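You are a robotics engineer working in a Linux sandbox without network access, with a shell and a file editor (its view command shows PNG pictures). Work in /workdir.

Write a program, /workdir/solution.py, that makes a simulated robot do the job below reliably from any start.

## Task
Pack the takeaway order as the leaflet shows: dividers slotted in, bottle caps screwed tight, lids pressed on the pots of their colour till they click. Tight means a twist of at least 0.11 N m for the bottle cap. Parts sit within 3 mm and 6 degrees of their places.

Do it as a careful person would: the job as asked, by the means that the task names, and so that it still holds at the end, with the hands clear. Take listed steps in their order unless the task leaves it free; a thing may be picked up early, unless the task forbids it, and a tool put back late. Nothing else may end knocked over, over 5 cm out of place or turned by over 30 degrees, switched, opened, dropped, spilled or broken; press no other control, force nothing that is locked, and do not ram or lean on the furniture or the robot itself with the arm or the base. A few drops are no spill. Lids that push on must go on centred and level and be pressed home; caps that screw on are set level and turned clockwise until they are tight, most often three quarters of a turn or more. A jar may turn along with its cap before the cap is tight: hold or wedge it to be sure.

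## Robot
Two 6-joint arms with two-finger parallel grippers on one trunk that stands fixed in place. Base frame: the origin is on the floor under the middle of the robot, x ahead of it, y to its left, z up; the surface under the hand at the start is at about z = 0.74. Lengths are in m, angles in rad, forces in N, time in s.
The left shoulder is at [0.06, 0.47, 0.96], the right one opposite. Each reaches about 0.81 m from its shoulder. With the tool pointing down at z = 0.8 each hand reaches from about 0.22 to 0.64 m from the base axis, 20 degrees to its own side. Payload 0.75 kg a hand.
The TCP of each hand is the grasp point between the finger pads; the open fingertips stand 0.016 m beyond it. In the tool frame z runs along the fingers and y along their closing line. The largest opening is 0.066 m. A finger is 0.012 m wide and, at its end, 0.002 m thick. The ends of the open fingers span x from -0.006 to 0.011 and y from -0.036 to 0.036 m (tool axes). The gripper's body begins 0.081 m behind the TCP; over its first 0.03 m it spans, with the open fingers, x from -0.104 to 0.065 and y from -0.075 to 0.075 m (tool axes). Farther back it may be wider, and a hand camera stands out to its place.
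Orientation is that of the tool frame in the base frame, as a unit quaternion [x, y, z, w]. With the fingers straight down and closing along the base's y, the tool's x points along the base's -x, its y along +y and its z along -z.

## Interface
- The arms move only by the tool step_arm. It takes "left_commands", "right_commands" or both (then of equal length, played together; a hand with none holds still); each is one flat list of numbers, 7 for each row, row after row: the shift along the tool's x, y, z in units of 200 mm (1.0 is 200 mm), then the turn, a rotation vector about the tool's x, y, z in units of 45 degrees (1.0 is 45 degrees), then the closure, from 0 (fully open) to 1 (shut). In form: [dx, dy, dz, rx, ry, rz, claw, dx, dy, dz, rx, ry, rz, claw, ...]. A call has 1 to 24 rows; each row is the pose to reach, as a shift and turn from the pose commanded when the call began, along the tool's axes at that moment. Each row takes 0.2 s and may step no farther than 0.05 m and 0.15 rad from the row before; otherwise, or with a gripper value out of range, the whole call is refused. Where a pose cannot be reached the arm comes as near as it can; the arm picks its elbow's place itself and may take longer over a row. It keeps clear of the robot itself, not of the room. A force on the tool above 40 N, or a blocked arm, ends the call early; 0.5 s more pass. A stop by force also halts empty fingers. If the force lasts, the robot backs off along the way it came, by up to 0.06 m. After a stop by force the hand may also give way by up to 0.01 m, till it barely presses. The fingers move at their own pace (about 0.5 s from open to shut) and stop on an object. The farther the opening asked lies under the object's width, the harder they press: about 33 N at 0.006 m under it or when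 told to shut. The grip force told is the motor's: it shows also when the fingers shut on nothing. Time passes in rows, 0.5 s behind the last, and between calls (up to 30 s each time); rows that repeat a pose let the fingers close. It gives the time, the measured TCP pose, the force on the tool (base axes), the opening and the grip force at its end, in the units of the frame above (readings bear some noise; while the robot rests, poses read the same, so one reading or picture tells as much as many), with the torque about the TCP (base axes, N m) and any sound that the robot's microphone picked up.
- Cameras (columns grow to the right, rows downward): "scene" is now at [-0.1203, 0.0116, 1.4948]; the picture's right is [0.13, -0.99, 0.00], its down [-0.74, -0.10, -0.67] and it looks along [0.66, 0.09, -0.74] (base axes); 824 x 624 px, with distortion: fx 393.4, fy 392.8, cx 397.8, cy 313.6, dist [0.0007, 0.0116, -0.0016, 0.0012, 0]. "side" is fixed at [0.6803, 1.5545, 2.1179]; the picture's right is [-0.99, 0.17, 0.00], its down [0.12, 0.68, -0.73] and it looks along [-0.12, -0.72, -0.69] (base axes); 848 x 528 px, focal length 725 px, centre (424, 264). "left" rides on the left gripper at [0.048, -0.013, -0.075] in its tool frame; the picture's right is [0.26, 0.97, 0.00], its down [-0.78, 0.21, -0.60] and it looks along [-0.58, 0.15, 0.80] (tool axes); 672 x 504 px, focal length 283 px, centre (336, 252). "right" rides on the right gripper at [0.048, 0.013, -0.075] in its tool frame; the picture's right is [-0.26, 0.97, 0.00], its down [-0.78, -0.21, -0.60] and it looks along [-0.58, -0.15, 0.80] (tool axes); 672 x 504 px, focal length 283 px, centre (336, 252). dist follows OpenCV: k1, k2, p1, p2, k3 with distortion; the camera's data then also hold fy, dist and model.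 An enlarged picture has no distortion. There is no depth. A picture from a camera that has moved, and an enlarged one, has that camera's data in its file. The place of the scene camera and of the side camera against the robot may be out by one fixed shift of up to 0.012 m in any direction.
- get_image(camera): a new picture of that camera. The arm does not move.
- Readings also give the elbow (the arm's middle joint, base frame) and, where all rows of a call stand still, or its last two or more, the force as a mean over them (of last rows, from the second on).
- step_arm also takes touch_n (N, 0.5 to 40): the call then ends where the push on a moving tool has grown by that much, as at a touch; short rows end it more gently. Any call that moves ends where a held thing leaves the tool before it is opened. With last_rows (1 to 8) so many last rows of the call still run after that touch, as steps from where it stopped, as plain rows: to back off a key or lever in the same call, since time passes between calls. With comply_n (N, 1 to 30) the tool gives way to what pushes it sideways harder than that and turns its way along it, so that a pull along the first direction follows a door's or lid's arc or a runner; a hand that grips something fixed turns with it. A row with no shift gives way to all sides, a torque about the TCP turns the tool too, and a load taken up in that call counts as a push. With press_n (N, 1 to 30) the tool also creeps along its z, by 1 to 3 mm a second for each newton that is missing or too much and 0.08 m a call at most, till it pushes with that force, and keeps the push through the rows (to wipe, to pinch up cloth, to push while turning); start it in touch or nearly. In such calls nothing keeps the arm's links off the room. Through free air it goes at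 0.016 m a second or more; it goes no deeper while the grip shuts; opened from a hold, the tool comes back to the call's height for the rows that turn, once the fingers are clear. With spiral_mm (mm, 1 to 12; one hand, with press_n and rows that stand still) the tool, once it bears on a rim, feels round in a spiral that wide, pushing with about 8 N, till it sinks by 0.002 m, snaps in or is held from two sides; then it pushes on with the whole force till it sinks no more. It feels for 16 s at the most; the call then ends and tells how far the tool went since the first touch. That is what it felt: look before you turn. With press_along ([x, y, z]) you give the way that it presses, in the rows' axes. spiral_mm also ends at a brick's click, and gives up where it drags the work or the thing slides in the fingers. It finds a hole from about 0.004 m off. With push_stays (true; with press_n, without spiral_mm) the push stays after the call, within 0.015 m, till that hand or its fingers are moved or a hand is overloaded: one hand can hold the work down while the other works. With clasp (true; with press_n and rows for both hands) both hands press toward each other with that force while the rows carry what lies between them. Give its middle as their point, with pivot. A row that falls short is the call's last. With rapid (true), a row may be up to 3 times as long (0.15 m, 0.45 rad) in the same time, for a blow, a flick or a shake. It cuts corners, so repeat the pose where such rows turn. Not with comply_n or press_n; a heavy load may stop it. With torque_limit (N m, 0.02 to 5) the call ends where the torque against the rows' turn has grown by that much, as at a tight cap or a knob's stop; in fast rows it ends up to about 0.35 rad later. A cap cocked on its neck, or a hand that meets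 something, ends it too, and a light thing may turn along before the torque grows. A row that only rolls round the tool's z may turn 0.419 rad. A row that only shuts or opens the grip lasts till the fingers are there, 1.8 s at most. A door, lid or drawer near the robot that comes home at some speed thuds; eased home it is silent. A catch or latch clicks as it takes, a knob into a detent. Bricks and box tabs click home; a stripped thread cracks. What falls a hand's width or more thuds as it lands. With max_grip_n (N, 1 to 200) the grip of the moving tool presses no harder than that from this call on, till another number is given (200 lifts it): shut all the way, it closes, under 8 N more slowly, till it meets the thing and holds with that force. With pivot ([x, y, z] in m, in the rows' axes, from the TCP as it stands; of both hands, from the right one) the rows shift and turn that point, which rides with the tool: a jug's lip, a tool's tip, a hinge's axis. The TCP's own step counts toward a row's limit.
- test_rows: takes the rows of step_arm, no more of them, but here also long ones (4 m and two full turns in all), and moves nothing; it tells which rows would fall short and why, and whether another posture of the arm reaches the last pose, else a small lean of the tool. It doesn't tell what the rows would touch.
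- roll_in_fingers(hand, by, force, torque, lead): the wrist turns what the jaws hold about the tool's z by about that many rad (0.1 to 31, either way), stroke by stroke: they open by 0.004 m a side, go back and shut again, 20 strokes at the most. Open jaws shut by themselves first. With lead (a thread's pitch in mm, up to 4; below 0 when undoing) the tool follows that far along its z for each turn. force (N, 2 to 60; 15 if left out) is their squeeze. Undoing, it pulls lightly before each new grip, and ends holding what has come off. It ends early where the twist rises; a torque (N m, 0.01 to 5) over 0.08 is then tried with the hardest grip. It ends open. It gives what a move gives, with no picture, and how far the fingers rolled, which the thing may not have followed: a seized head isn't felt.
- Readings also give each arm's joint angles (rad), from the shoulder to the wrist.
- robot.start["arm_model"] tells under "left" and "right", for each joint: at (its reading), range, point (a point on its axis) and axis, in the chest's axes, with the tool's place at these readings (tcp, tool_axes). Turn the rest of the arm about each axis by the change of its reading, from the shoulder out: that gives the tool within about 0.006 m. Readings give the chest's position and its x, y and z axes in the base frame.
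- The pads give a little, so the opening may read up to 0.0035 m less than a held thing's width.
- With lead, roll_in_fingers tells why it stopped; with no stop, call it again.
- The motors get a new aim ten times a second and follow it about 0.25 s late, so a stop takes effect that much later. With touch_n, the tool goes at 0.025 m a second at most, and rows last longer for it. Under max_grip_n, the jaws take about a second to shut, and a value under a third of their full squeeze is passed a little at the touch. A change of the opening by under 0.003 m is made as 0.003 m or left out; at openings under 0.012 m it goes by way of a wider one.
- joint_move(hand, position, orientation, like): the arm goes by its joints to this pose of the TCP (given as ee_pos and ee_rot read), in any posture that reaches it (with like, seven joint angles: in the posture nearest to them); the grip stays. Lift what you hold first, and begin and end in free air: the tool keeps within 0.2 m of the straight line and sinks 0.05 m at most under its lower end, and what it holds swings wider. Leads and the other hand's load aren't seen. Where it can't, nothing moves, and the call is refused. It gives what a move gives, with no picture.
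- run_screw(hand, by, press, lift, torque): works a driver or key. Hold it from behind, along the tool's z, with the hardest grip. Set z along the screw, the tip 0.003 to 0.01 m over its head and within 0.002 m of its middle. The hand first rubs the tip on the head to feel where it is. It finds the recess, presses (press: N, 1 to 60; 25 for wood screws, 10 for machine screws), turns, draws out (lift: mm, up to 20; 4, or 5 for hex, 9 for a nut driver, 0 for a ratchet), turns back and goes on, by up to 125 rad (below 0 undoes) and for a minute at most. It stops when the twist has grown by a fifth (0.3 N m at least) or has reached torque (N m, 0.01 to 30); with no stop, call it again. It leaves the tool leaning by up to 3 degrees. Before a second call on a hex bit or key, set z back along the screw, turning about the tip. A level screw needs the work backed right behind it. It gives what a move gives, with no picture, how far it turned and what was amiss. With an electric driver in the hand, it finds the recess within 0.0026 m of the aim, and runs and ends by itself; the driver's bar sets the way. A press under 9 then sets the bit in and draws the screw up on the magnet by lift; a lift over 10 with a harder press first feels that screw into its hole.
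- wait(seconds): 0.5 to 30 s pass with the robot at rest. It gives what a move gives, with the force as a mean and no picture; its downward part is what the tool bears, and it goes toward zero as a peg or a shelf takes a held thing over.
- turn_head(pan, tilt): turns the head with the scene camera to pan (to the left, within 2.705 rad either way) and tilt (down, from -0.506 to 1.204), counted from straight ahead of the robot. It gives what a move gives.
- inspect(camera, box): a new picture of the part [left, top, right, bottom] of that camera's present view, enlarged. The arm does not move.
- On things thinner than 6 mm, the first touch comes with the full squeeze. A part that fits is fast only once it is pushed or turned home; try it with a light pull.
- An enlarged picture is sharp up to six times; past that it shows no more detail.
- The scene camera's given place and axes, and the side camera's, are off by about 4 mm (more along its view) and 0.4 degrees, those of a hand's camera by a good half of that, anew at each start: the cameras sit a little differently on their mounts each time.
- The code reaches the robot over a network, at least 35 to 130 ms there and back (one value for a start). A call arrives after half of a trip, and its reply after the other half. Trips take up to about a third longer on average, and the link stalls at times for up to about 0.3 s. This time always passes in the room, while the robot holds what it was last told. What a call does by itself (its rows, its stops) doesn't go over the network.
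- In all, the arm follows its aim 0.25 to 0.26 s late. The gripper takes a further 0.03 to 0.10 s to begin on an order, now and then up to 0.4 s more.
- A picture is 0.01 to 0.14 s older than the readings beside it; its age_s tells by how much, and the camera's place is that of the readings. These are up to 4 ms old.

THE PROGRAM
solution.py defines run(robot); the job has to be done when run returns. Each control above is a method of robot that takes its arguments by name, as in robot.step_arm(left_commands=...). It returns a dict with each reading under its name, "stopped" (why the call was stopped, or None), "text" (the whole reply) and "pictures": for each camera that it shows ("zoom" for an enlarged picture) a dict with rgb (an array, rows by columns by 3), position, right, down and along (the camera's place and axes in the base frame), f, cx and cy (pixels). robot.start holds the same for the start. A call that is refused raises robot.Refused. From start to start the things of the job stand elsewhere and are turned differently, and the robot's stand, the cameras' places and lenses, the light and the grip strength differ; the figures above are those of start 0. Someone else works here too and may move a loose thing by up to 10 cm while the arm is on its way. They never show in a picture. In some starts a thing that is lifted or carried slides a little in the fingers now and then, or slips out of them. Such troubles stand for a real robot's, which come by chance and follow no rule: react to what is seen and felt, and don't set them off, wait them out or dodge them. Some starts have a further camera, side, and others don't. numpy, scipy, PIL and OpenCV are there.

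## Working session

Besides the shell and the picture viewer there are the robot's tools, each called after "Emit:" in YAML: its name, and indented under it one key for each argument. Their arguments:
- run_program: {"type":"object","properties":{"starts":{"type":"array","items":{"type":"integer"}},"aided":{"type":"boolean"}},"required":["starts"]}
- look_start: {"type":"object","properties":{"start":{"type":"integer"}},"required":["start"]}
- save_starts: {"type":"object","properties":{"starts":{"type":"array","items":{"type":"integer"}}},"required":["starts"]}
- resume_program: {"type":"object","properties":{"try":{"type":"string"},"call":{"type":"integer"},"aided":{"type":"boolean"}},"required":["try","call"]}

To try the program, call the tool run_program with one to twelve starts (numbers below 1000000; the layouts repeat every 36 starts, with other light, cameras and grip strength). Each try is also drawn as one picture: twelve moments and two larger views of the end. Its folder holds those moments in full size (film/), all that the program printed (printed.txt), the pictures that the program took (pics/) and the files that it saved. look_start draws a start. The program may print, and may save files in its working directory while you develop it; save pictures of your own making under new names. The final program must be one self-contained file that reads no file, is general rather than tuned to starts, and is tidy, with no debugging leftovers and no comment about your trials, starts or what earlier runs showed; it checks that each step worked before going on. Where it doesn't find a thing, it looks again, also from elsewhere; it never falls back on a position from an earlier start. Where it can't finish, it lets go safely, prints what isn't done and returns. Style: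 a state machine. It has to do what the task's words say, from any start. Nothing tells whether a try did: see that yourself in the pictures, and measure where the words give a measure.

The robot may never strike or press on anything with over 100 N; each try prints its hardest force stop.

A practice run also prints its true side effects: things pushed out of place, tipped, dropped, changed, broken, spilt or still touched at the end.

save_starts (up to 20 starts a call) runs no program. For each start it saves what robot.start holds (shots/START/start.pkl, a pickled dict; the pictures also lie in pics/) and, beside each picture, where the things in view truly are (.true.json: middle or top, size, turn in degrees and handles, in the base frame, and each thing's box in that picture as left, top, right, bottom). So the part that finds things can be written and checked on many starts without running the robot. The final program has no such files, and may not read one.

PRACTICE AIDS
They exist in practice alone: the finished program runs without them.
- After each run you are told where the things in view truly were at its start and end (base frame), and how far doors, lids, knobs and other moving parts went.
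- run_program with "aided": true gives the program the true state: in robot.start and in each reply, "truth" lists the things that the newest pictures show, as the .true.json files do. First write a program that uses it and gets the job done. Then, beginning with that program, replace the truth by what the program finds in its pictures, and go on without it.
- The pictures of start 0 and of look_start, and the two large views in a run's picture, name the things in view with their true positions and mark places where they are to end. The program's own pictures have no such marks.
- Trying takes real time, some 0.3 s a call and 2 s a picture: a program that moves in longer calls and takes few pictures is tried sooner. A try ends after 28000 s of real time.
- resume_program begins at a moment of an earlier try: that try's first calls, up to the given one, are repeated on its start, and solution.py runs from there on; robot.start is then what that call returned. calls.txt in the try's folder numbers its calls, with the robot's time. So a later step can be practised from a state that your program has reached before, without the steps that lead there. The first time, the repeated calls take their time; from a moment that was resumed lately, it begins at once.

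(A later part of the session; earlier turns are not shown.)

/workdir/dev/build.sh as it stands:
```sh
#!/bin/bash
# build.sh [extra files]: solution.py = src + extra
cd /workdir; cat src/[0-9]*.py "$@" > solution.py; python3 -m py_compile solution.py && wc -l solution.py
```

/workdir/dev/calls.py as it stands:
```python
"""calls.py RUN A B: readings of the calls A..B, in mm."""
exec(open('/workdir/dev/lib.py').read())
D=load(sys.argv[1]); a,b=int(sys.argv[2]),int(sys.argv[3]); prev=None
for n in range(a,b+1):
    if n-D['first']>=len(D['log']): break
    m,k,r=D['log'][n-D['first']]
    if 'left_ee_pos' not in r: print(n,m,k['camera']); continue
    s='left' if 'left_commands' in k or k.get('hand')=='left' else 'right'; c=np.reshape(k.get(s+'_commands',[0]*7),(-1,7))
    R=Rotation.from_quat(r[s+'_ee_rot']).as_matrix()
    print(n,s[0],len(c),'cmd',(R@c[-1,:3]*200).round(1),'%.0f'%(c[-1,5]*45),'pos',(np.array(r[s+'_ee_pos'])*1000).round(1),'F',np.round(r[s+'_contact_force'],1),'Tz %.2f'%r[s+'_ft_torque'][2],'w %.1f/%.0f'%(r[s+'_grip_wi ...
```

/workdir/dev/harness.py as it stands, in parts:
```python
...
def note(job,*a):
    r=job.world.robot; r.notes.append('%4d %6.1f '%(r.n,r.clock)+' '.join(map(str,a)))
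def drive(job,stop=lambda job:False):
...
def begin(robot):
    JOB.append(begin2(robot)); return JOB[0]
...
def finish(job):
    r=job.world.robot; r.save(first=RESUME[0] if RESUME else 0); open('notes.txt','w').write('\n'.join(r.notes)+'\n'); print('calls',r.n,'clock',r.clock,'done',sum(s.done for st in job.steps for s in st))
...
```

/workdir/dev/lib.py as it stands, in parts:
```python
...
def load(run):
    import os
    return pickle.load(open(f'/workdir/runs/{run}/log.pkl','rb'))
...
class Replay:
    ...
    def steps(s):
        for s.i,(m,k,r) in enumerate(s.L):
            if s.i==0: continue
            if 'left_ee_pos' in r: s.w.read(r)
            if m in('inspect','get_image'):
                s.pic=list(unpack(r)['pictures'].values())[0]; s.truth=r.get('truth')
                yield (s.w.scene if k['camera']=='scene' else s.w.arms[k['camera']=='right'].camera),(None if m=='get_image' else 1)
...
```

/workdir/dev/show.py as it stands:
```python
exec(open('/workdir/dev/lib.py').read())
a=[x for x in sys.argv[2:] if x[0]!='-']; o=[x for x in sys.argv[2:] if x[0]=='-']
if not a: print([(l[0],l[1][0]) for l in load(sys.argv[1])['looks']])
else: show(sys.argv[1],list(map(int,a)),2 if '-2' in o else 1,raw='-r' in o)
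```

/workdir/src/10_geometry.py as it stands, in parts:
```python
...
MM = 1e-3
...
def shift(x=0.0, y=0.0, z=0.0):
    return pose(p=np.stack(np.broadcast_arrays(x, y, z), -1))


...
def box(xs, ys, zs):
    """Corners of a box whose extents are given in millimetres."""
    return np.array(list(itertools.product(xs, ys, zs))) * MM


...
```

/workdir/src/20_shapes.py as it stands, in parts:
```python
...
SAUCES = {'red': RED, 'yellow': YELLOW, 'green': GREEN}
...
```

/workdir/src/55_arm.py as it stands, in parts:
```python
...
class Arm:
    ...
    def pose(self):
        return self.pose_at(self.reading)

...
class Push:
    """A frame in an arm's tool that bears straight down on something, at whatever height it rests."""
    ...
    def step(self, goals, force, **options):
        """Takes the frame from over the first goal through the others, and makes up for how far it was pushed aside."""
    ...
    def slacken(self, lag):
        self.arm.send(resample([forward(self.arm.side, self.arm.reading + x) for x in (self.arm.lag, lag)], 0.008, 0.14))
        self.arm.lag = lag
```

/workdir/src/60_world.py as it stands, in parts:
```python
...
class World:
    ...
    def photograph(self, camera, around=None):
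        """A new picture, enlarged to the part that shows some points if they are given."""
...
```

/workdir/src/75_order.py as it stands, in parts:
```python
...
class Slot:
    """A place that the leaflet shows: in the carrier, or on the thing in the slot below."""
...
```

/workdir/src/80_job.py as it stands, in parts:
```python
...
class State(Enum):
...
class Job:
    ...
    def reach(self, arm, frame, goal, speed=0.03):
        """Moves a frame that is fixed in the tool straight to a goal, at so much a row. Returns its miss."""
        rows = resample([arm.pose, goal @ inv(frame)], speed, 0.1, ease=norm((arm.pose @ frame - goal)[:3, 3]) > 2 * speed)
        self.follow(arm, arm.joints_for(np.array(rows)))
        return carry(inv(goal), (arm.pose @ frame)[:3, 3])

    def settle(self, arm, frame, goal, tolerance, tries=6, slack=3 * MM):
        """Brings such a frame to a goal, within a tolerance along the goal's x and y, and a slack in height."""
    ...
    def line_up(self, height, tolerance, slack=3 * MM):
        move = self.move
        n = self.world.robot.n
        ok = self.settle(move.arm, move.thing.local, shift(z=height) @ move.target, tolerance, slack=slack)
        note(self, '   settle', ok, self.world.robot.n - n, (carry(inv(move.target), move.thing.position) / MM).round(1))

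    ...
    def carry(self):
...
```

```bash
cd /workdir; cat dev/lib.py; python3 dev/calls.py 019_start9 785 803 | cut -c1-250; cat > /tmp/heard.py <<'E'
import pickle,glob,re
for f in sorted(glob.glob('/workdir/runs/*/log.pkl')):
    try: D=pickle.load(open(f,'rb'))
    except Exception as e: print(f,e); continue
    if not isinstance(D,dict): continue
    for i,(m,k,r) in enumerate(D['log']):
        ex={x:v for x,v in r.items() if not re.match('left|right|chest|head |truth|pictures|text|clock|stopped|arm_model',x)}
        if ex: print(f.split('/')[3],i+D.get('first',0),m,str(ex)[:150])
E
python3 /tmp/heard.py | tail -60; cut -c1-200 runs/019_start9/notes.txt | awk '$1>750 && $1<813'
```

```text
"""Loads the source modules into one namespace, plus drawing helpers."""
import re, glob, sys, pickle, json, time
from PIL import Image
for _f in sorted(glob.glob('/workdir/src/[0-9]*.py')): exec(compile(open(_f).read(),_f,'exec'))
np.set_printoptions(precision=4, suppress=True, linewidth=200)
def cam_of(pic):
    R=np.stack([pic['right'],pic['down'],pic['along']],1); u,_,v=np.linalg.svd(R)
    return pose(u@v,pic['position'])
def draw_edges(im,view,edges,k=1,col=None):
    off=edges.offsets(view,1.5) if len(edges) else []
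    for p,o in zip(edges.pixels,off):
        c=col or ((0,255,0) if abs(o)<0.9 else (255,0,255))
        cv2.circle(im,(int((p[0]*k-.5)*16),int((p[1]*k-.5)*16)),int(11*max(1,k*0.7)),c,-1,cv2.LINE_AA,4)
    return im
def sheet(ims,fn='/tmp/a.png',Wd=2040):
    x=y=h=0; S=Image.new('RGB',(Wd,6000))
    for i in ims:
        if x+i.shape[1]>Wd: x=0;y+=h;h=0
        S.paste(Image.fromarray(i),(x,y)); x+=i.shape[1]+4; h=max(h,i.shape[0]+4)
    S.crop((0,0,Wd,y+h)).save(fn)
def label(im,t,y=14,c=(255,255,0)):
    cv2.putText(im,str(t),(3,y),0,0.45,(0,0,0),3); cv2.putText(im,str(t),(3,y),0,0.45,c,1); return im
def plot(series,W=1000,H=230,title='',x=None):
    im=np.full((H,W,3),255,'u1'); lo=min(np.nanmin(s) for s in series); hi=max(np.nanmax(s) for s in series)+1e-9
    for k,s in enumerate(series):
        xs=np.arange(len(s)) if x is None else np.asarray(x); xs=(xs-xs.min())/(np.ptp(xs)+1e-9)
        p=np.c_[60+xs*(W-70),H-8-(np.asarray(s)-lo)/(hi-lo)*(H-16)].astype('i4'); c=[(200,0,0),(0,0,220),(0,150,0),(200,130,0)][k%4]
        if x is None: cv2.polylines(im,[p],False,c,1,cv2.LINE_AA)
        for u in p: cv2.circle(im,tuple(map(int,u)),2,c,-1)
    for t in np.linspace(lo,hi,5): cv2.putText(im,'%.3g'%t,(0,int(H-4-(t-lo)/(hi-lo)*(H-16))),0,0.4,(0,0,0))
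    if x is not None: title+=' x %.3g..%.3g'%(np.min(x),np.max(x))
    cv2.putText(im,title,(70,14),0,0.45,(0,0,0)); return im
def unpack(r):
    r=dict(r)
    if r.get('pictures'): r['pictures']={k:{**p,'rgb':cv2.imdecode(np.frombuffer(p['rgb'],'u1'),1)} for k,p in r['pictures'].items()}
    return r
def load(run):
    import os
    return pickle.load(open(f'/workdir/runs/{run}/log.pkl','rb'))
def qread(r,name):
    side=SIDES[name]; q=np.delete(r[name+'_joint angles'],2); _,_,tool,axes,points=link_poses(side,q); J=np.cross(axes,tool[:3,3]-points).T
    return q+J.T@np.linalg.solve(J@J.T+0.01*np.eye(3),r[name+'_ee_pos']-shoulder(side)-tool[:3,3])
KIND={'takeaway carrier':'carrier','ayran bottle':'bottle','relish pot':'red pot','mustard pot':'yellow pot','herb dip pot':'green pot','wrapped toast':'toast','bottle cap':'cap','red pot lid':'red lid','green pot lid':'green lid','yellow pot lid':'yellow lid'}
class Replay:
    """Feeds logged pictures to a World."""
    def __init__(s,run):
        s.L=load(run)['log']; s.start=unpack(s.L[0][2]); s.w=World(s); s.w.photograph=lambda c,a=None: s.pic; s.i=0
    def steps(s):
        for s.i,(m,k,r) in enumerate(s.L):
            if s.i==0: continue
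            if 'left_ee_pos' in r: s.w.read(r)
            if m in('inspect','get_image'):
                s.pic=list(unpack(r)['pictures'].values())[0]; s.truth=r.get('truth')
                yield (s.w.scene if k['camera']=='scene' else s.w.arms[k['camera']=='right'].camera),(None if m=='get_image' else 1)
def overlay(w,cam,view,pic,k=1):
    im=cv2.resize(pic['rgb'],None,fx=k,fy=k,interpolation=cv2.INTER_CUBIC) if k!=1 else pic['rgb'].copy()
    for t in w.things:
        if t.known:
            e=Edges(view,w.group(cam,[t]),inv(cam.pose)@t.pose); draw_edges(im,view,e,k)
    return im
def vs_truth(w,truth):
    out=[]
    for t in truth:
        kind=KIND.get(t['name'],t['name']); c=[x for x in w.things if x.kind==kind and x.known]
        if not c: out.append((kind,None)); continue
        d=[carry(x.pose,[0,0,x.shape.size[2]/2])-t['centre'] for x in c]; j=int(np.argmin([norm(e) for e in d]))
        out.append((kind,np.r_[d[j]*1000,0 if c[j].shape.round else wrap(yaw_of(c[j].pose)-t['yaw']*DEG,np.pi)/DEG]))
    return out
def seed(w,truth,sig=0.4):
    for t in truth:
        kind=KIND.get(t['name'],t['name']); x=[x for x in w.things if x.kind==kind and not x.known][0]
        x.reset(None,upright([*t['centre'][:2],t['foot_top_z'][0]],0 if x.shape.round else t['yaw']*DEG),sigmas(sig,0.5 if 'div' in kind else 0.1,1 if 'div' in kind else 0.1,0.3)); x.found=True
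exec(compile(open('/workdir/dev/harness.py').read(),'harness','exec'))
def relook(run,n,D=None):
    """Repeats the logged look of call n with the present code."""
    D=D or load(run); _,name,around,kw,data=[l for l in D['looks'] if l[0]==n][0]
    job=thaw(data,None); w=job.world; r=unpack(D['log'][n-D['first']][2]); pic=list(r['pictures'].values())[0]
    w.photograph=lambda c,a=None: pic; cam=w.scene if name=='scene' else w.arms[name=='right'].camera
    return job,cam,around,pic,r.get('truth')
def show(run,ns,k=1,fn='/tmp/a.png',raw=False):
    D=load(run); ims=[]
    for n in ns:
        job,cam,around,pic,tr=relook(run,n,D); w=job.world; v=w.look(cam,around)
        im=cv2.resize(pic['rgb'],None,fx=k,fy=k,interpolation=cv2.INTER_CUBIC) if raw else overlay(w,cam,v,pic,k)
        ims.append(label(im,'%d %s %s'%(n,cam.name,job.state.name)))
        print(n,' '.join('%s:%d/%d'%(t.kind[:3]+t.kind[-1],t.fit.matched,t.fit.expected) for t in w.things if t.fit),'missing',[t.kind for t in w.things if not t.known])
    sheet(ims,fn,min(2040,sum(i.shape[1]+4 for i in ims)))
785 get_image left
786 l 2 cmd [  3.7   2.8 -14.3] -0 pos [419.8 -12.6 770.5] F [-0.2 -2.4  4.4] Tz 0.00 w 65.9/0   
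787 get_image left
788 l 2 cmd [ -2.6  -1.5 -15.6] 0 pos [417.9 -12.9 752.8] F [-2.3  4.4  5.1] Tz 0.09 w 65.9/0   
789 l 1 cmd [ 0. -0.  0.] -0 pos [417.4 -13.4 752.4] F [0.4 0.5 4.6] Tz 0.11 w 57.3/10  {'max_grip_n': 12} 
790 l 3 cmd [ 2.9 -5.9 49. ] -0 pos [416.  -13.7 780. ] F [ 2.6 -4.9 -7.2] Tz -0.04 w 57.3/9   
791 get_image left
792 l 24 cmd [-183.3  -90.5   91.8] -112 pos [424.  184.9 881. ] F [ 11.4 -11.6  -3.3] Tz -0.13 w 57.3/10   
793 l 13 cmd [-36.    5.8  31.2] -44 pos [402.4 215.7 914.3] F [ 8.9 -7.  -1.2] Tz -0.06 w 57.3/10   
794 get_image left
795 l 11 cmd [  -1.9    5.8 -103.2] 0 pos [402.9 219.6 822.5] F [ 1.6 -1.3  4.1] Tz 0.05 w 57.3/10   
796 get_image left
797 l 1 cmd [ 1.8 -7.1 -1.2] 0 pos [401.8 215.1 818.3] F [-9.3  6.2  3.1] Tz -0.08 w 57.3/10   
798 l 1 cmd [1.  2.1 0.1] -0 pos [403.2 215.7 818.2] F [-7.8  6.1  1.3] Tz 0.08 w 57.3/9   
799 l 2 cmd [ -2.5   2.4 -13.9] 0 pos [403.2 215.8 808.1] F [ 1.3 -0.7  4.4] Tz -0.08 w 57.3/10   
800 l 1 cmd [ 3.1 -2.2  9.6] 0 pos [403.  216.  806.8] F [11.1 -7.8 -3.9] Tz -0.04 w 57.3/10   
801 l 1 cmd [-0.  0.  0.] 0 pos [403.  216.  806.9] F [-1.   0.9  0.2] Tz -0.04 w 63.6/0   {'heard': 'snap'}
802 l 3 cmd [ 2.1 -1.7 33.2] -0 pos [403.8 215.9 835.4] F [ 1.5 -0.4 -7.5] Tz -0.06 w 63.6/0   
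803 get_image left
019_start9 934 inspect {'5.00 times; it has an f, cx and cy of its own': ''}
019_start9 935 step_arm {'stops so far': '1, the hardest at 40 N'}
019_start9 936 step_arm {'stops so far': '1, the hardest at 40 N'}
019_start9 937 step_arm {'stops so far': '1, the hardest at 40 N'}
019_start9 938 get_image {'taken': ''}
019_start9 939 step_arm {'stops so far': '1, the hardest at 40 N'}
019_start9 940 get_image {'taken': ''}
019_start9 941 step_arm {'stops so far': '1, the hardest at 40 N'}
019_start9 942 step_arm {'stops so far': '1, the hardest at 40 N'}
019_start9 943 step_arm {'stops so far': '1, the hardest at 40 N'}
019_start9 944 inspect {'5.00 times; it has an f, cx and cy of its own': ''}
019_start9 945 step_arm {'stops so far': '1, the hardest at 40 N'}
019_start9 946 inspect {'5.00 times; it has an f, cx and cy of its own': ''}
019_start9 947 step_arm {'stops so far': '1, the hardest at 40 N'}
019_start9 948 inspect {'5.00 times; it has an f, cx and cy of its own': ''}
019_start9 949 step_arm {'stops so far': '1, the hardest at 40 N'}
019_start9 950 inspect {'5.00 times; it has an f, cx and cy of its own': ''}
019_start9 951 step_arm {'stops so far': '1, the hardest at 40 N'}
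019_start9 952 inspect {'5.00 times; it has an f, cx and cy of its own': ''}
019_start9 953 step_arm {'stops so far': '1, the hardest at 40 N'}
019_start9 954 inspect {'5.00 times; it has an f, cx and cy of its own': ''}
019_start9 955 step_arm {'stops so far': '1, the hardest at 40 N'}
019_start9 956 inspect {'5.00 times; it has an f, cx and cy of its own': ''}
019_start9 957 step_arm {'stops so far': '1, the hardest at 40 N'}
019_start9 958 inspect {'5.00 times; it has an f, cx and cy of its own': ''}
019_start9 959 step_arm {'stops so far': '2, the hardest at 43 N'}
019_start9 960 inspect {'5.00 times; it has an f, cx and cy of its own': ''}
019_start9 961 step_arm {'stops so far': '2, the hardest at 43 N'}
019_start9 962 step_arm {'stops so far': '2, the hardest at 43 N'}
019_start9 963 step_arm {'stops so far': '2, the hardest at 43 N'}
019_start9 964 get_image {'taken': ''}
019_start9 965 step_arm {'stops so far': '2, the hardest at 43 N'}
019_start9 966 step_arm {'stops so far': '2, the hardest at 43 N'}
019_start9 967 get_image {'taken': ''}
019_start9 968 step_arm {'stops so far': '2, the hardest at 43 N'}
019_start9 969 step_arm {'stops so far': '2, the hardest at 43 N'}
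019_start9 970 step_arm {'stops so far': '2, the hardest at 43 N'}
019_start9 971 inspect {'5.00 times; it has an f, cx and cy of its own': ''}
019_start9 972 step_arm {'stops so far': '2, the hardest at 43 N'}
019_start9 973 inspect {'5.00 times; it has an f, cx and cy of its own': ''}
019_start9 974 step_arm {'stops so far': '2, the hardest at 43 N'}
019_start9 975 inspect {'5.00 times; it has an f, cx and cy of its own': ''}
019_start9 976 step_arm {'stops so far': '2, the hardest at 43 N'}
019_start9 977 inspect {'5.00 times; it has an f, cx and cy of its own': ''}
019_start9 978 step_arm {'stops so far': '2, the hardest at 43 N'}
019_start9 979 inspect {'5.00 times; it has an f, cx and cy of its own': ''}
019_start9 980 step_arm {'stops so far': '2, the hardest at 43 N'}
019_start9 981 inspect {'5.00 times; it has an f, cx and cy of its own': ''}
019_start9 982 step_arm {'stops so far': '2, the hardest at 43 N'}
019_start9 983 inspect {'5.00 times; it has an f, cx and cy of its own': ''}
019_start9 984 step_arm {'stops so far': '2, the hardest at 43 N'}
019_start9 985 inspect {'5.00 times; it has an f, cx and cy of its own': ''}
019_start9 986 step_arm {'stops so far': '2, the hardest at 43 N'}
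019_start9 987 inspect {'5.00 times; it has an f, cx and cy of its own': ''}
019_start9 988 step_arm {'stops so far': '2, the hardest at 43 N'}
019_start9 989 step_arm {'stops so far': '2, the hardest at 43 N'}
019_start9 990 step_arm {'stops so far': '2, the hardest at 43 N'}
019_start9 991 get_image {'taken': ''}
019_start9 992 step_arm {'stops so far': '2, the hardest at 43 N'}
019_start9 993 get_image {'taken': ''}
 751  977.5    sink -1 0.0 [ 0.8  0.1 -0.1] [-9.7  7.5  3.1]
 751  977.5 SET red pot err [ 0.8  0.1 -0.1  0.  -0.3  0.3] fit 124/130
 753  979.7 RELEASE red pot  fit 124/130
 754  979.7 CHECK red pot err [ 0.8  0.1 -0.3  0.2  0.3  0.1] fit 119/126
 754  979.7 CHOOSE yellow lid BRING right span 0 cost 7.5 lean 0 off 0 RELAY
 761  995.9 APPROACH yellow lid  fit 111/130
 768 1001.8 GRIP yellow lid open 57.3 inhand [ 1.4 -0.1  0.3 -0.3 -1.3 -0. ] fit 126/130
 772 1007.0 CARRY yellow lid err [-0.2 -2.6  9.3  0.  -0.1  0. ] fit 112/130
 773 1008.1    settle True 1 [-0.2 -1.2  3. ]
 774 1008.9    sink -1 0.0 [ 0.1 -0.8 -0.3] [ -7.6 -17.1   4.7]
 774 1008.9 SET yellow lid err [ 0.1 -0.8 -0.3 -0.   0.  -0.2] fit 112/130
 776 1010.9 RELEASE yellow lid  fit 112/130
 777 1010.9 CHECK yellow lid err [ 0.7 -0.7 -0.6 -0.   0.1  0.1] fit 120/130
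 777 1010.9 CHOOSE red lid BRING left span 0 cost 3.4 lean 15 off 0 
 785 1031.1 APPROACH red lid  fit 130/130
 791 1036.2 GRIP red lid open 57.3 inhand [-1.6  0.1  1.6  0.1 -0.3  0. ] fit 130/130
 796 1048.4 CARRY red lid err [-1.8  3.  16.4  0.5  0.1 -0.1] fit 130/130
 798 1050.7    settle True 2 [ 0.6 -0.3 12.1]
 799 1051.7    sink 1 0.0 [ 0.6 -0.2  2. ] [ 1.3 -0.7  4.4]
 800 1052.5    sink -1 0.0 [ 0.5 -0.2  0.7] [11.1 -7.8 -3.9]
 800 1052.5 SET red lid err [ 0.5 -0.2  0.7 -0.  -0.1  0.1] fit 130/130
 802 1055.1 RELEASE red lid  fit 130/130
 803 1055.1 CHECK red lid err [ 0.2 -0.1  1.1  0.8 -0.1  0. ] fit 130/130
 803 1055.1 CHOOSE red lid PRESS left span 0 cost 6.4 lean 0 off 0 
 808 1062.3 APPROACH red lid  fit 75/101
 812 1066.4     press 4 d [-0.2  0.1 -0.6] F [ 1. -2. 12.] Tz 0.02  b [393 215 769] y64 t0 z794 t0 rel 253
```

```bash
cd /workdir; python3 /tmp/heard.py | grep -i heard | cut -c1-200; python3 - <<'E'
import pickle
D=pickle.load(open('/workdir/runs/019_start9/log.pkl','rb'))
for n in (801,):
    print(D['log'][n-D['first']][2]['text'])
for n in (785,791,796,803,812,828):
    r=D['log'][n-D['first']][2]
    print(n,[t for t in r['truth'] if 'lid' in t['name'] or 'relish' in t['name']])
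E
cat runs/019_start9/printed.txt | tail -5
```

```text
019_start9 801 step_arm {'heard': 'snap'}
clock: 1053.9
left_ee_pos: [0.403, 0.216, 0.8069]
left_ee_rot: [0.275, 0.949, 0.046, -0.149]
left_contact_force: [-1.0, 0.9, 0.2]
left_mean force: [-1.51, 1.26, 0.42]
left_ft_torque: [0.1, 0.02, -0.04]
left_grip_width: 0.0636
left_grip_force: 0.1
left_joint angles: [0.63, 0.677, 0.0, 1.454, 0.016, 1.323, 0.058]
left_elbow: [0.249, 0.3319, 1.1571]
right_ee_pos: [0.2471, -0.4775, 1.0973]
right_ee_rot: [-0.592, 0.743, 0.172, 0.263]
right_contact_force: [2.6, -1.4, -0.3]
right_mean force: [1.59, -0.83, 0.05]
right_ft_torque: [-0.04, 0.03, 0.01]
right_grip_width: 0.0633
right_grip_force: 0.0
right_joint angles: [-0.679, -0.555, 0.0, 2.087, 0.611, 1.812, -1.937]
right_elbow: [-0.0241, -0.4029, 1.2459]
left joints allow a turn about the tool's z of: [2.967, -2.967]
chest position: [0.0001, -0.0001, 0.9598]
chest axes: [[1.0, 0.0, 0.0], [0.0, 1.0, 0.0], [0.0, 0.0, 1.0]]
head pan, tilt: [0.374, 1.08]
heard: snap
785 [{'name': 'relish pot', 'centre': [0.393, 0.216, 0.769], 'size': [0.052, 0.052, 0.052], 'yaw': 64.0, 'tilt': 0, 'foot_top_z': [0.743, 0.795]}, {'name': 'red pot lid', 'centre': [0.418, -0.023, 0.745], 'size': [0.059, 0.059, 0.01], 'yaw': 155.0, 'tilt': 0, 'foot_top_z': [0.74, 0.75]}]
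791 [{'name': 'relish pot', 'centre': [0.393, 0.216, 0.769], 'size': [0.052, 0.052, 0.052], 'yaw': 64.0, 'tilt': 0, 'foot_top_z': [0.743, 0.795]}, {'name': 'red pot lid', 'centre': [0.417, -0.025, 0.773], 'size': [0.059, 0.059, 0.01], 'yaw': 155.0, 'tilt': 0, 'foot_top_z': [0.768, 0.778]}]
796 [{'name': 'relish pot', 'centre': [0.393, 0.216, 0.769], 'size': [0.052, 0.052, 0.052], 'yaw': 64.0, 'tilt': 0, 'foot_top_z': [0.743, 0.795]}, {'name': 'red pot lid', 'centre': [0.393, 0.219, 0.809], 'size': [0.059, 0.059, 0.01], 'yaw': -43.0, 'tilt': 1, 'foot_top_z': [0.804, 0.815]}]
803 [{'name': 'relish pot', 'centre': [0.393, 0.215, 0.769], 'size': [0.052, 0.052, 0.052], 'yaw': 64.0, 'tilt': 0, 'foot_top_z': [0.743, 0.795]}, {'name': 'red pot lid', 'centre': [0.393, 0.215, 0.794], 'size': [0.059, 0.059, 0.01], 'yaw': -43.0, 'tilt': 0, 'foot_top_z': [0.789, 0.799]}]
812 [{'name': 'relish pot', 'centre': [0.393, 0.215, 0.769], 'size': [0.052, 0.052, 0.052], 'yaw': 64.0, 'tilt': 0, 'foot_top_z': [0.743, 0.795]}, {'name': 'red pot lid', 'centre': [0.393, 0.215, 0.794], 'size': [0.059, 0.059, 0.01], 'yaw': -43.0, 'tilt': 0, 'foot_top_z': [0.789, 0.799]}]
828 [{'name': 'relish pot', 'centre': [0.394, 0.215, 0.768], 'size': [0.052, 0.052, 0.052], 'yaw': 64.0, 'tilt': 0, 'foot_top_z': [0.742, 0.794]}, {'name': 'red pot lid', 'centre': [0.394, 0.215, 0.794], 'size': [0.059, 0.059, 0.01], 'yaw': -43.0, 'tilt': 0, 'foot_top_z': [0.788, 0.799]}]
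approach: the red lid is not where it was
calls 993 clock 1189.3 done 13
```

```bash
cd /workdir; python3 dev/show.py 019_start9 796 803 808 832 -r; sed -n 1,148p src/20_shapes.py
```

```text
796 carr:73/83 lonr:14/16 bote:37/56 bote:25/31 yelt:56/61 gret:29/30 redd:130/130 toat:46/48 capp:20/46 missing []
803 carr:88/95 lonr:32/39 shor:27/32 shor:15/17 bote:60/80 bote:30/40 yelt:67/75 gret:43/48 redd:130/130 yeld:30/30 toat:51/53 capp:22/26 capp:40/65 missing []
808 carr:37/46 lonr:46/60 bote:52/78 bote:16/27 redd:75/101 yeld:21/21 gred:51/53 toat:45/49 capp:18/19 capp:64/97 missing []
832 carr:29/33 lonr:80/85 shor:27/34 bote:30/33 bote:40/56 yelt:44/49 redd:130/130 gred:77/82 capp:85/90 capp:74/92 missing []


# ------------------------------------------------------------------------------------------------------ shapes
# A shape's origin is the middle of its foot, with z up and x along its length. Sizes are in millimetres.
# A visible edge names the colour channel that rises across it, towards its `inward` side.

LIGHT, WARM, BLUE, RED, YELLOW, GREEN, DARK, ANY = range(8)


def line(a, b, inward, channel, spacing=5.0):
    """Edge samples along a straight line, as rows of point, tangent, inward direction and channel."""
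    a, b = np.array(a, float), np.array(b, float)
    count = max(2, int(norm(b - a) / spacing))
    t = (np.arange(count)[:, None] + 0.5) / count
    rest = np.r_[(b - a) / norm(b - a), inward, channel]
    return np.c_[(a + t * (b - a)) * MM, np.tile(rest, (count, 1))]


def circle(radius, height, outward, up, channel, count=40):
    """Edge samples round the z axis; the channel rises along the given mix of outward and up."""
    a = np.arange(count) * 2 * np.pi / count
    c, s, one = np.cos(a), np.sin(a), np.ones(count)
    return np.c_[radius * MM * c, radius * MM * s, height * MM * one, -s, c, 0 * one,
                 outward * c, outward * s, up * one, channel * one]


def rounded_box(length, width, height, radius):
    steps = np.linspace(0, np.pi / 2, 4)
    ball = np.array([[np.cos(a) * np.cos(b), np.sin(a) * np.cos(b), np.sin(b)] for a in steps for b in steps])
    octant = np.unique((np.array([length, width, height]) / 2 - radius + radius * ball).round(6), axis=0)
    corners = np.concatenate([octant * signs for signs in itertools.product((1, -1), repeat=3)])
    return (corners + [0, 0, height / 2]) * MM


@dataclass(eq=False)
class Shape:
    body: Body
    colour: str
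    outlines: tuple = ()        # convex point sets, each with (lowest z, highest z, channel) bands of its outline
    edges: np.ndarray = None
    round: bool = False
    probes: np.ndarray = None   # points that show the shape's colour from wherever they are seen
    halo: np.ndarray = None     # points beside it that don't
    vagueness: float = 1.0      # how much less than usual its edges are to be trusted

    def __post_init__(self):
        self.size = self.body.high - self.body.low
        self.skin = skin(self.body.corners, max(10 * MM, self.body.radius / 10))
        if self.probes is None:
            shell = skin(self.body.corners, self.body.radius / 2.2)
            inwards = self.body.middle - shell
            self.probes = shell + 3.5 * MM * inwards / norm(inwards, axis=1)[:, None]


def whole(channel):
    return ((-1000, 1000, channel),)


def turned_shape(profile, colour, channel, edges=None):
    return Shape(Body(rings(profile)), colour, ((rings(profile, 72), whole(channel)),), edges, True)


def carrier_shape():
    x, y, z, wall, inner = 138, 66.5, 34, 3, 96
    parts, edges = [box((-x, x), (-y, y), (0, FLOOR / MM))], []
    for s in (1, -1):
        parts += [box((-x, x), (s * y, s * (y - wall)), (0, z)), box((s * x, s * (x - wall)), (-y, y), (0, z))]
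        edges += [line((-x + 4, s * y, z), (x - 4, s * y, z), (0, -s, 0), WARM, 7),
                  line((-inner + 4, s * (y - wall), z), (inner - 4, s * (y - wall), z), (0, s, 0), WARM, 7),
                  line((s * x, -y + 4, z), (s * x, y - 4, z), (-s, 0, 0), WARM, 6),
                  line((s * (x - wall), -y + 6, z), (s * (x - wall), y - 6, z), (s, 0, 0), WARM, 6)]
        for u in (1, -1):
            parts.append(box((s * inner, s * (inner + wall)), (u * 1.9, u * y), (0, z)))
            edges += [line((s * inner, u * 6, z), (s * inner, u * (y - 6), z), (s, 0, 0), WARM, 6),
                      line((s * (inner + wall), u * 6, z), (s * (inner + wall), u * (y - 6), z), (-s, 0, 0), WARM, 6)]
    return Shape(Body(*parts), 'card', (), np.concatenate(edges))


def divider_shape(half, foot, top_slots):
    """A plate whose lower part is `foot` long from the middle, with slots from above or else one from below."""
    h, t, slot, step = 38, 1.5, 1.9, 16
    ends = [-half, *np.add.outer(top_slots, [-3.5, 3.5]).ravel(), half]
    edges = []
    for s in (1, -1):
        edges += [line((a + 1, s * t, h), (b - 1, s * t, h), (0, -s, 0), LIGHT, 4) for a, b in zip(ends[::2], ends[1::2])]
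        for u in (1, -1):
            edges += [line((u * half, s * t, step + 2), (u * half, s * t, h - 1), (1, 0, 0), ANY, 2.5),
                      line((u * foot, s * t, 4), (u * foot, s * t, step - 1), (1, 0, 0), ANY, 2.5),
                      line((u * 6, s * t, 0), (u * (foot - 4), s * t, 0), (0, 0, 1), ANY, 7)]
            edges += [line((x + u * slot, s * t, 21), (x + u * slot, s * t, 35), (1, 0, 0), ANY, 3.5) for x in top_slots]
            if not top_slots:
                edges.append(line((u * slot, s * t, 3), (u * slot, s * t, 17), (1, 0, 0), ANY, 3.5))
    body = Body(box((-half, half), (-t, t), (step, h)), box((-foot, foot), (-t, t), (0, step + 1)))
    return Shape(body, 'board', (), np.concatenate(edges))


def bottle_shape():
    belly = [(24, 0.8), (26.4, 2), (27.1, 4.5), (27.1, 78), (26.5, 85), (25, 92), (22.1, 99), (17.2, 106.3)]
    neck = [(15, 108), (15, 119), (14.4, 120)]
    outlines = ((rings(belly, 72), ((-1, 26, LIGHT), (40, 75, BLUE), (79, 105, LIGHT))),
                (rings(neck, 72), ((110, 121, LIGHT),)))
    edges = np.concatenate([circle(27, 76, 0, -1, BLUE, 60), circle(12.1, 120, 1, 0, LIGHT)])
    return Shape(Body(rings([(24, 0)] + belly[2:4] + belly[5:]), rings([(15, 106), (15, 120)])),
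                 'bottle', outlines, edges, True)


def toast_shape():
    core = np.concatenate([box((-56, 56), (-10.5, 10.5), (4, 76)), box((-52, 52), (-14.5, 14.5), (4, 76)),
                           box((-52, 52), (-10.5, 10.5), (0, 80))])
    return Shape(Body(core), 'toast', ((rounded_box(111.6, 28.6, 79.2, 4) + [0, 0, 0.6 * MM], whole(WARM)),))


def rack_shape():
    base = box((-85, 85), (-55, 55), (0, 7))
    body = Body(base, box((-50, -40), (-52, 52), (0, 20)), box((40, 50), (-52, 52), (0, 20)))
    return Shape(body, 'rack', ((base, whole(BLUE)),), probes=box(range(-81, 82, 27), range(-51, 52, 17), [5]),
                 vagueness=3.0)


def leaflet_shape():
    half, foot, top = 208, (0, 5), (150, 266)
    edges = [line((-half, *foot), (half, *foot), (0, 1, 1), LIGHT, 7)]
    edges += [line((s * half, *foot), (s * half, 60, 109), (-s, 0, 0), LIGHT, 5) for s in (1, -1)]
    corners = np.array([(s * half, y, z) for s in (1, -1) for y, z in (foot, top, (195, 0), (0, 0))]) * MM
    across = np.linspace(5 - half, half - 5, 16)
    probes = np.concatenate([box(across, [y], [z]) for y, z in ((4, 12), (20, 40), (40, 75))])
    halo = np.concatenate([box(across, [-8], [0]), box((-half - 8, half + 8), (0, 10, 20, 30), [15])])
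    return Shape(Body(corners), 'paper', (), np.concatenate(edges), probes=probes, halo=halo)


FLOOR = 3 * MM
SAUCES = {'red': RED, 'yellow': YELLOW, 'green': GREEN}
SHAPES = {
    'carrier': carrier_shape(),
    'leaflet': leaflet_shape(),
    'rack': rack_shape(),
    'long divider': divider_shape(99, 95.5, (-32.5, 32.5)),
    'short divider': divider_shape(63, 63, ()),
    'toast': toast_shape(),
    'bottle': bottle_shape(),
    'cap': turned_shape([(17.4, 0), (18, 2.3), (18.1, 13), (17.4, 14.6)], 'blue', BLUE),
    **{c + ' pot': turned_shape([(23.3, 0.3), (26.15, 50), (25.7, 51.6)], c, ch) for c, ch in SAUCES.items()},
    **{c + ' lid': turned_shape([(29.1, 0), (29.4, 8.5), (28.4, 9.9)], c, ch) for c, ch in SAUCES.items()},
}
# Colours against which a shape's edges can't be told.
ALIKE = {'card': ('toast',), 'board': ('toast', 'bottle', 'paper'), 'toast': ('toast', 'paper', 'yellow', 'red'),
         'bottle': ('bottle', 'toast', 'paper', 'board'), 'paper': (), 'rack': (), 'blue': ('blue', 'rack', 'paper'),
         'red': ('red', 'paper'), 'yellow': ('yellow', 'paper'), 'green': ('green', 'paper')}
```

View /tmp/a.png

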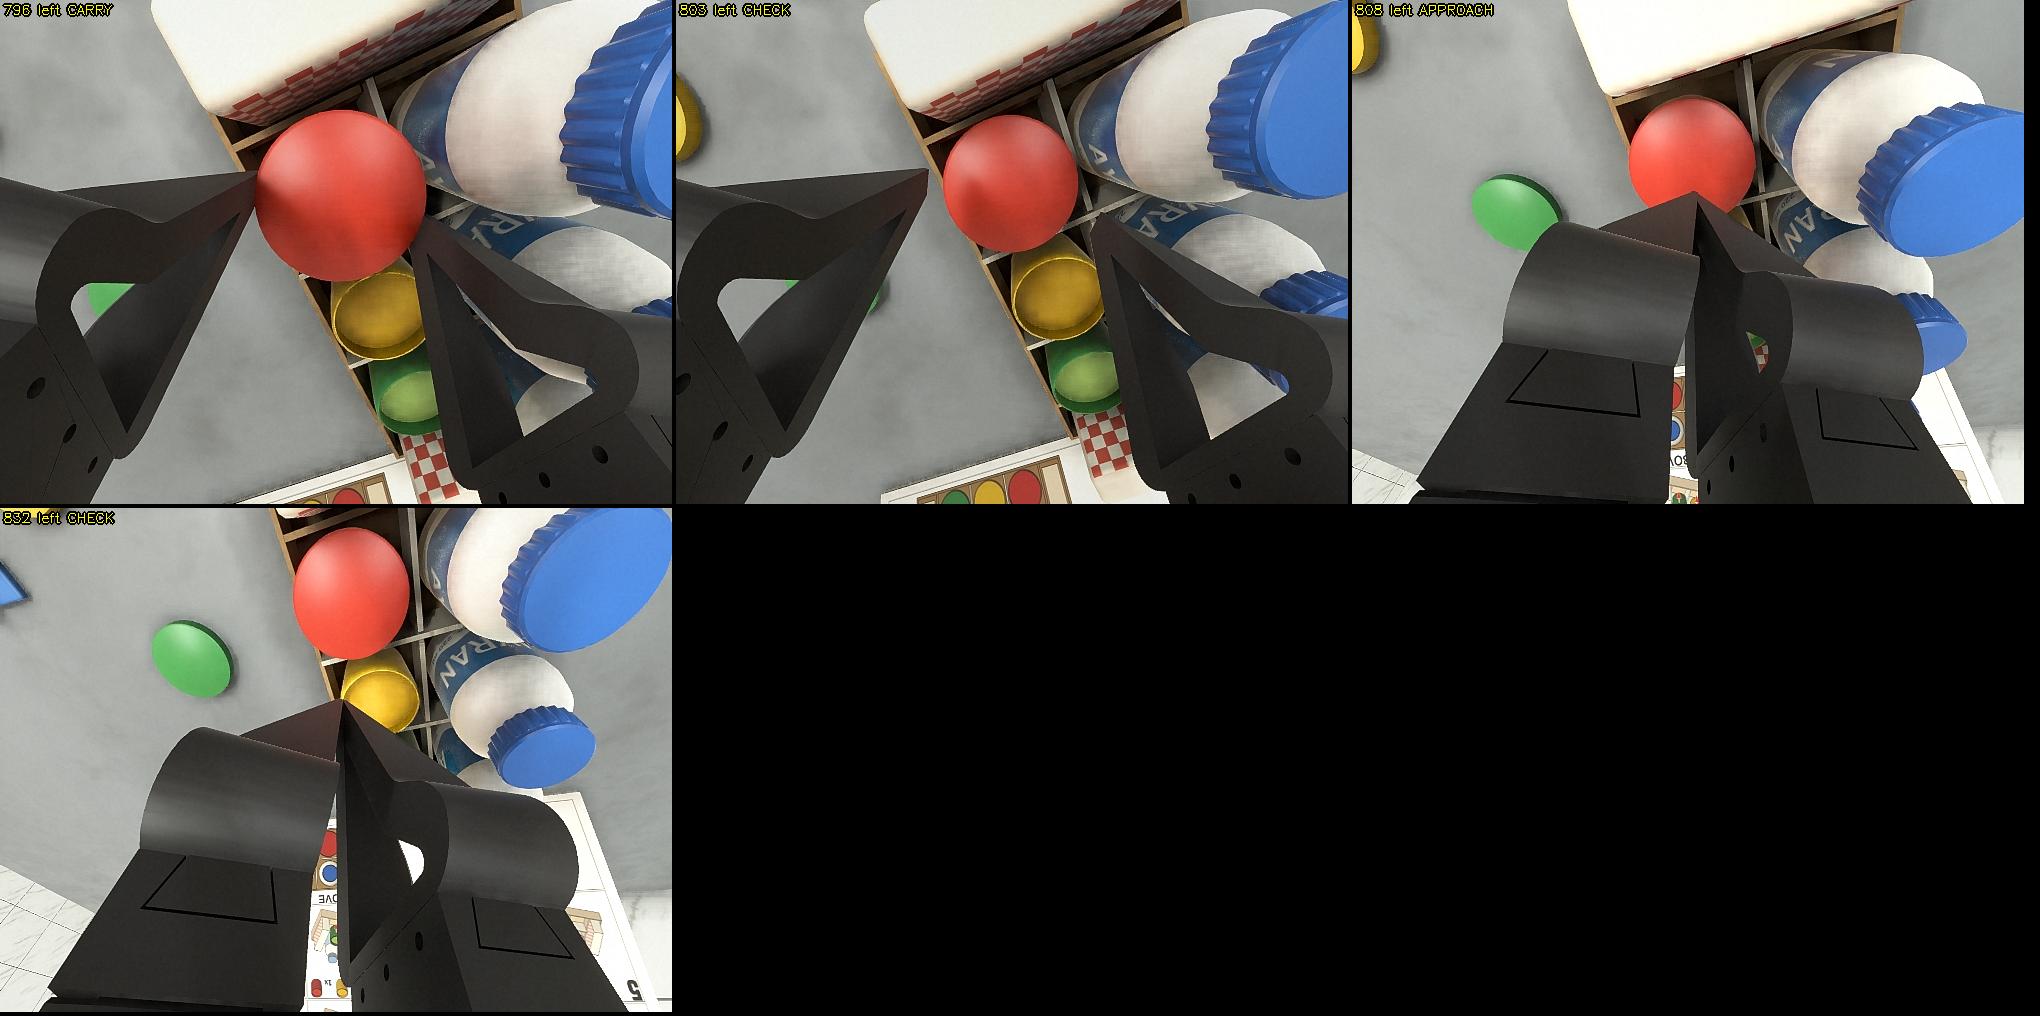

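```bash
cd /workdir; cat > dev/x_lid.py <<'E'
def lid_truth(job):
    w=job.world; w.photograph(w.scene,carry(job.move.thing.pose,box((-50,50),(-50,50),(-60,40))))
    return [(t['name'][:7],t['centre'],t['tilt'],t['foot_top_z']) for t in w.robot.truth if t['name'] in('red pot lid','relish pot')] if job.move.thing.kind=='red lid' else ''
def new_set(self):
    move=self.move; arm=move.arm; r=self.world.robot
    if not move.slot: return old_set(self)
    self.line_up(12*MM,np.array([0.8,0.8])*MM)
    stop={'red lid':5,'yellow lid':-3,'green lid':3}[move.thing.kind]
    for h in range(9,stop-1,-1):
        self.reach(arm,move.thing.local,shift(z=h*MM)@move.target,0.006)
        heard=r.last.get('heard')
        note(self,'  h',h,(carry(inv(move.target),move.thing.position)/MM).round(1),arm.force,heard,lid_truth(self))
    return State.RELEASE
old_set=Job.set; Job.set=new_set
old_release=Job.release
def new_release(self):
    s=old_release(self); r=self.world.robot
    note(self,'  released',[l[2].get('heard') for l in r.log[-2:]],lid_truth(self)); return s
Job.release=new_release
def new_press(self):
    move = self.move; r=self.world.robot
    arm, frame, goal = move.arm, inv(move.grasp), move.source
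    self.settle(arm, frame, shift(z=5 * MM) @ goal, 1.5 * MM, slack=2 * MM)
    self.reach(arm, frame, shift(z=-1 * MM) @ goal, 0.006)
    note(self,'  touch',((arm.pose@frame-goal)[:3,3]/MM).round(1),arm.force,r.last.get('heard'))
    push = Push(arm, frame)
    for force in range(3, 28, 3):
        reply = push.step(np.array([goal, goal]), force)
        note(self,'  press',force,((arm.pose@frame-goal)[:3,3]/MM).round(1),arm.force,reply.get('heard'),lid_truth(self))
        if reply.get('heard') or reply['stopped']: break
    move.slot.fast=True
    push.slacken(np.zeros(6))
    return State.RELEASE
Job.press=new_press
def new_arrange(self):
    w=self.world; steps=[]
    for c in SAUCES:
        pot=[t for t in w.things if t.kind==c+' pot'][0]
        steps.append([Slot(c+' lid',shift(z=LID_REST),Slot(c+' pot',np.eye(4),thing=pot))])
    self.steps=steps
    return State.CHOOSE
Job.arrange=new_arrange
def run(robot):
    job=begin(robot); drive(job,lambda j: j.world.robot.n>260); finish(job)
E
dev/build.sh dev/harness.py dev/x_lid.py
```

```text
2024 solution.py
```

Emit:
run_program:
  starts: [9,6]
  aided: true

```text
start 9: the program ran to its end; ended at 169 s after 199 calls; force stops 1, the hardest at 40 N; side effects: none; picture: runs/020_start9/film.png
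truly, at the start (base frame, m): takeaway carrier middle [0.456, 0.255, 0.757], turned -177.0 degrees; long divider middle [0.339, -0.097, 0.766], turned -91.0 degrees; short divider middle [0.259, -0.096, 0.766], turned -91.0 degrees; short divider middle [0.299, -0.097, 0.766], turned -91.0 degrees; ayran bottle middle [0.564, 0.077, 0.8], turned 3.0 degrees; ayran bottle middle [0.506, 0.448, 0.8], turned -164.0 degrees; ayran bottle middle [0.557, 0.643, 0.8], turned 52.0 degrees; relish pot middle [0.505, -0.323, 0.766], turned -10.0 degrees; mustard pot middle [0.678, -0.203, 0.766], turned 85.0 degrees; herb dip pot middle [0.572, -0.012, 0.766], turned -116.0 degrees; wrapped toast middle [0.329, 0.496, 0.78], turned 53.0 degrees; wrapped toast middle [0.329, 0.594, 0.78], turned 170.0 degrees; bottle cap middle [0.236, 0.275, 0.747], turned -171.0 degrees; bottle cap middle [0.393, 0.681, 0.747], turned 63.0 degrees; bottle cap middle [0.282, 0.707, 0.747], turned 55.0 degrees; red pot lid middle [0.418, -0.023, 0.745], turned 155.0 degrees
truly, at the end (base frame, m): takeaway carrier middle [0.456, 0.255, 0.757], turned -177.0 degrees; long divider middle [0.339, -0.097, 0.766], turned -91.0 degrees; short divider middle [0.259, -0.096, 0.766], turned -91.0 degrees; short divider middle [0.299, -0.097, 0.766], turned -91.0 degrees; ayran bottle middle [0.564, 0.077, 0.8], turned 3.0 degrees; ayran bottle middle [0.506, 0.448, 0.8], turned -164.0 degrees; ayran bottle middle [0.557, 0.643, 0.8], turned 52.0 degrees; relish pot middle [0.503, -0.324, 0.766], turned -11.0 degrees; mustard pot middle [0.678, -0.203, 0.766], turned 84.0 degrees; herb dip pot middle [0.569, -0.014, 0.766], turned -116.0 degrees; wrapped toast middle [0.329, 0.496, 0.78], turned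 53.0 degrees; wrapped toast middle [0.329, 0.594, 0.78], turned 170.0 degrees; bottle cap middle [0.236, 0.275, 0.747], turned -171.0 degrees; bottle cap middle [0.393, 0.681, 0.747], turned 63.0 degrees; bottle cap middle [0.282, 0.707, 0.747], turned 55.0 degrees; red pot lid middle [0.503, -0.324, 0.79], turned 119.0 degrees
calls 199 clock 169.0 done 3

start 6: the program ran to its end; ended at 161 s after 197 calls; force stops 0; side effects: none; picture: runs/020_start6/film.png
truly, at the start (base frame, m): takeaway carrier middle [0.433, -0.006, 0.757], turned -86.0 degrees; long divider middle [0.328, -0.281, 0.766], turned -88.0 degrees; short divider middle [0.248, -0.285, 0.766], turned -88.0 degrees; short divider middle [0.288, -0.283, 0.766], turned -88.0 degrees; ayran bottle middle [0.533, 0.249, 0.8], turned -108.0 degrees; ayran bottle middle [0.594, 0.148, 0.8], turned 123.0 degrees; ayran bottle middle [0.708, 0.345, 0.8], turned 41.0 degrees; relish pot middle [0.419, -0.339, 0.766], turned -151.0 degrees; mustard pot middle [0.581, -0.148, 0.766], turned -45.0 degrees; herb dip pot middle [0.457, -0.228, 0.766], turned 101.0 degrees; wrapped toast middle [0.384, 0.274, 0.78], turned 180.0 degrees; wrapped toast middle [0.413, 0.429, 0.78], turned 159.0 degrees; bottle cap middle [0.37, 0.175, 0.747], turned 83.0 degrees; bottle cap middle [0.308, -0.016, 0.747], turned -79.0 degrees; bottle cap middle [0.309, 0.122, 0.747], turned 29.0 degrees; red pot lid middle [0.307, -0.084, 0.745], turned -2.0 degrees
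truly, at the end (base frame, m): takeaway carrier middle [0.434, -0.007, 0.757], turned -86.0 degrees; long divider middle [0.328, -0.281, 0.766], turned -88.0 degrees; short divider middle [0.248, -0.285, 0.766], turned -88.0 degrees; short divider middle [0.288, -0.283, 0.766], turned -88.0 degrees; ayran bottle middle [0.533, 0.249, 0.8], turned -108.0 degrees; ayran bottle middle [0.594, 0.148, 0.8], turned 123.0 degrees; ayran bottle middle [0.708, 0.345, 0.8], turned 41.0 degrees; relish pot middle [0.419, -0.339, 0.766], turned -151.0 degrees; mustard pot middle [0.581, -0.147, 0.766], turned -45.0 degrees; herb dip pot middle [0.457, -0.229, 0.766], turned 100.0 degrees; wrapped toast middle [0.384, 0.274, 0.78], turned 180.0 degrees; wrapped toast middle [0.413, 0.429, 0.78], turned 159.0 degrees; bottle cap middle [0.37, 0.175, 0.747], turned 83.0 degrees; bottle cap middle [0.308, -0.016, 0.747], turned -79.0 degrees; bottle cap middle [0.309, 0.122, 0.747], turned 29.0 degrees; red pot lid middle [0.419, -0.339, 0.79], turned -42.0 degrees
calls 197 clock 161.4 done 3
```

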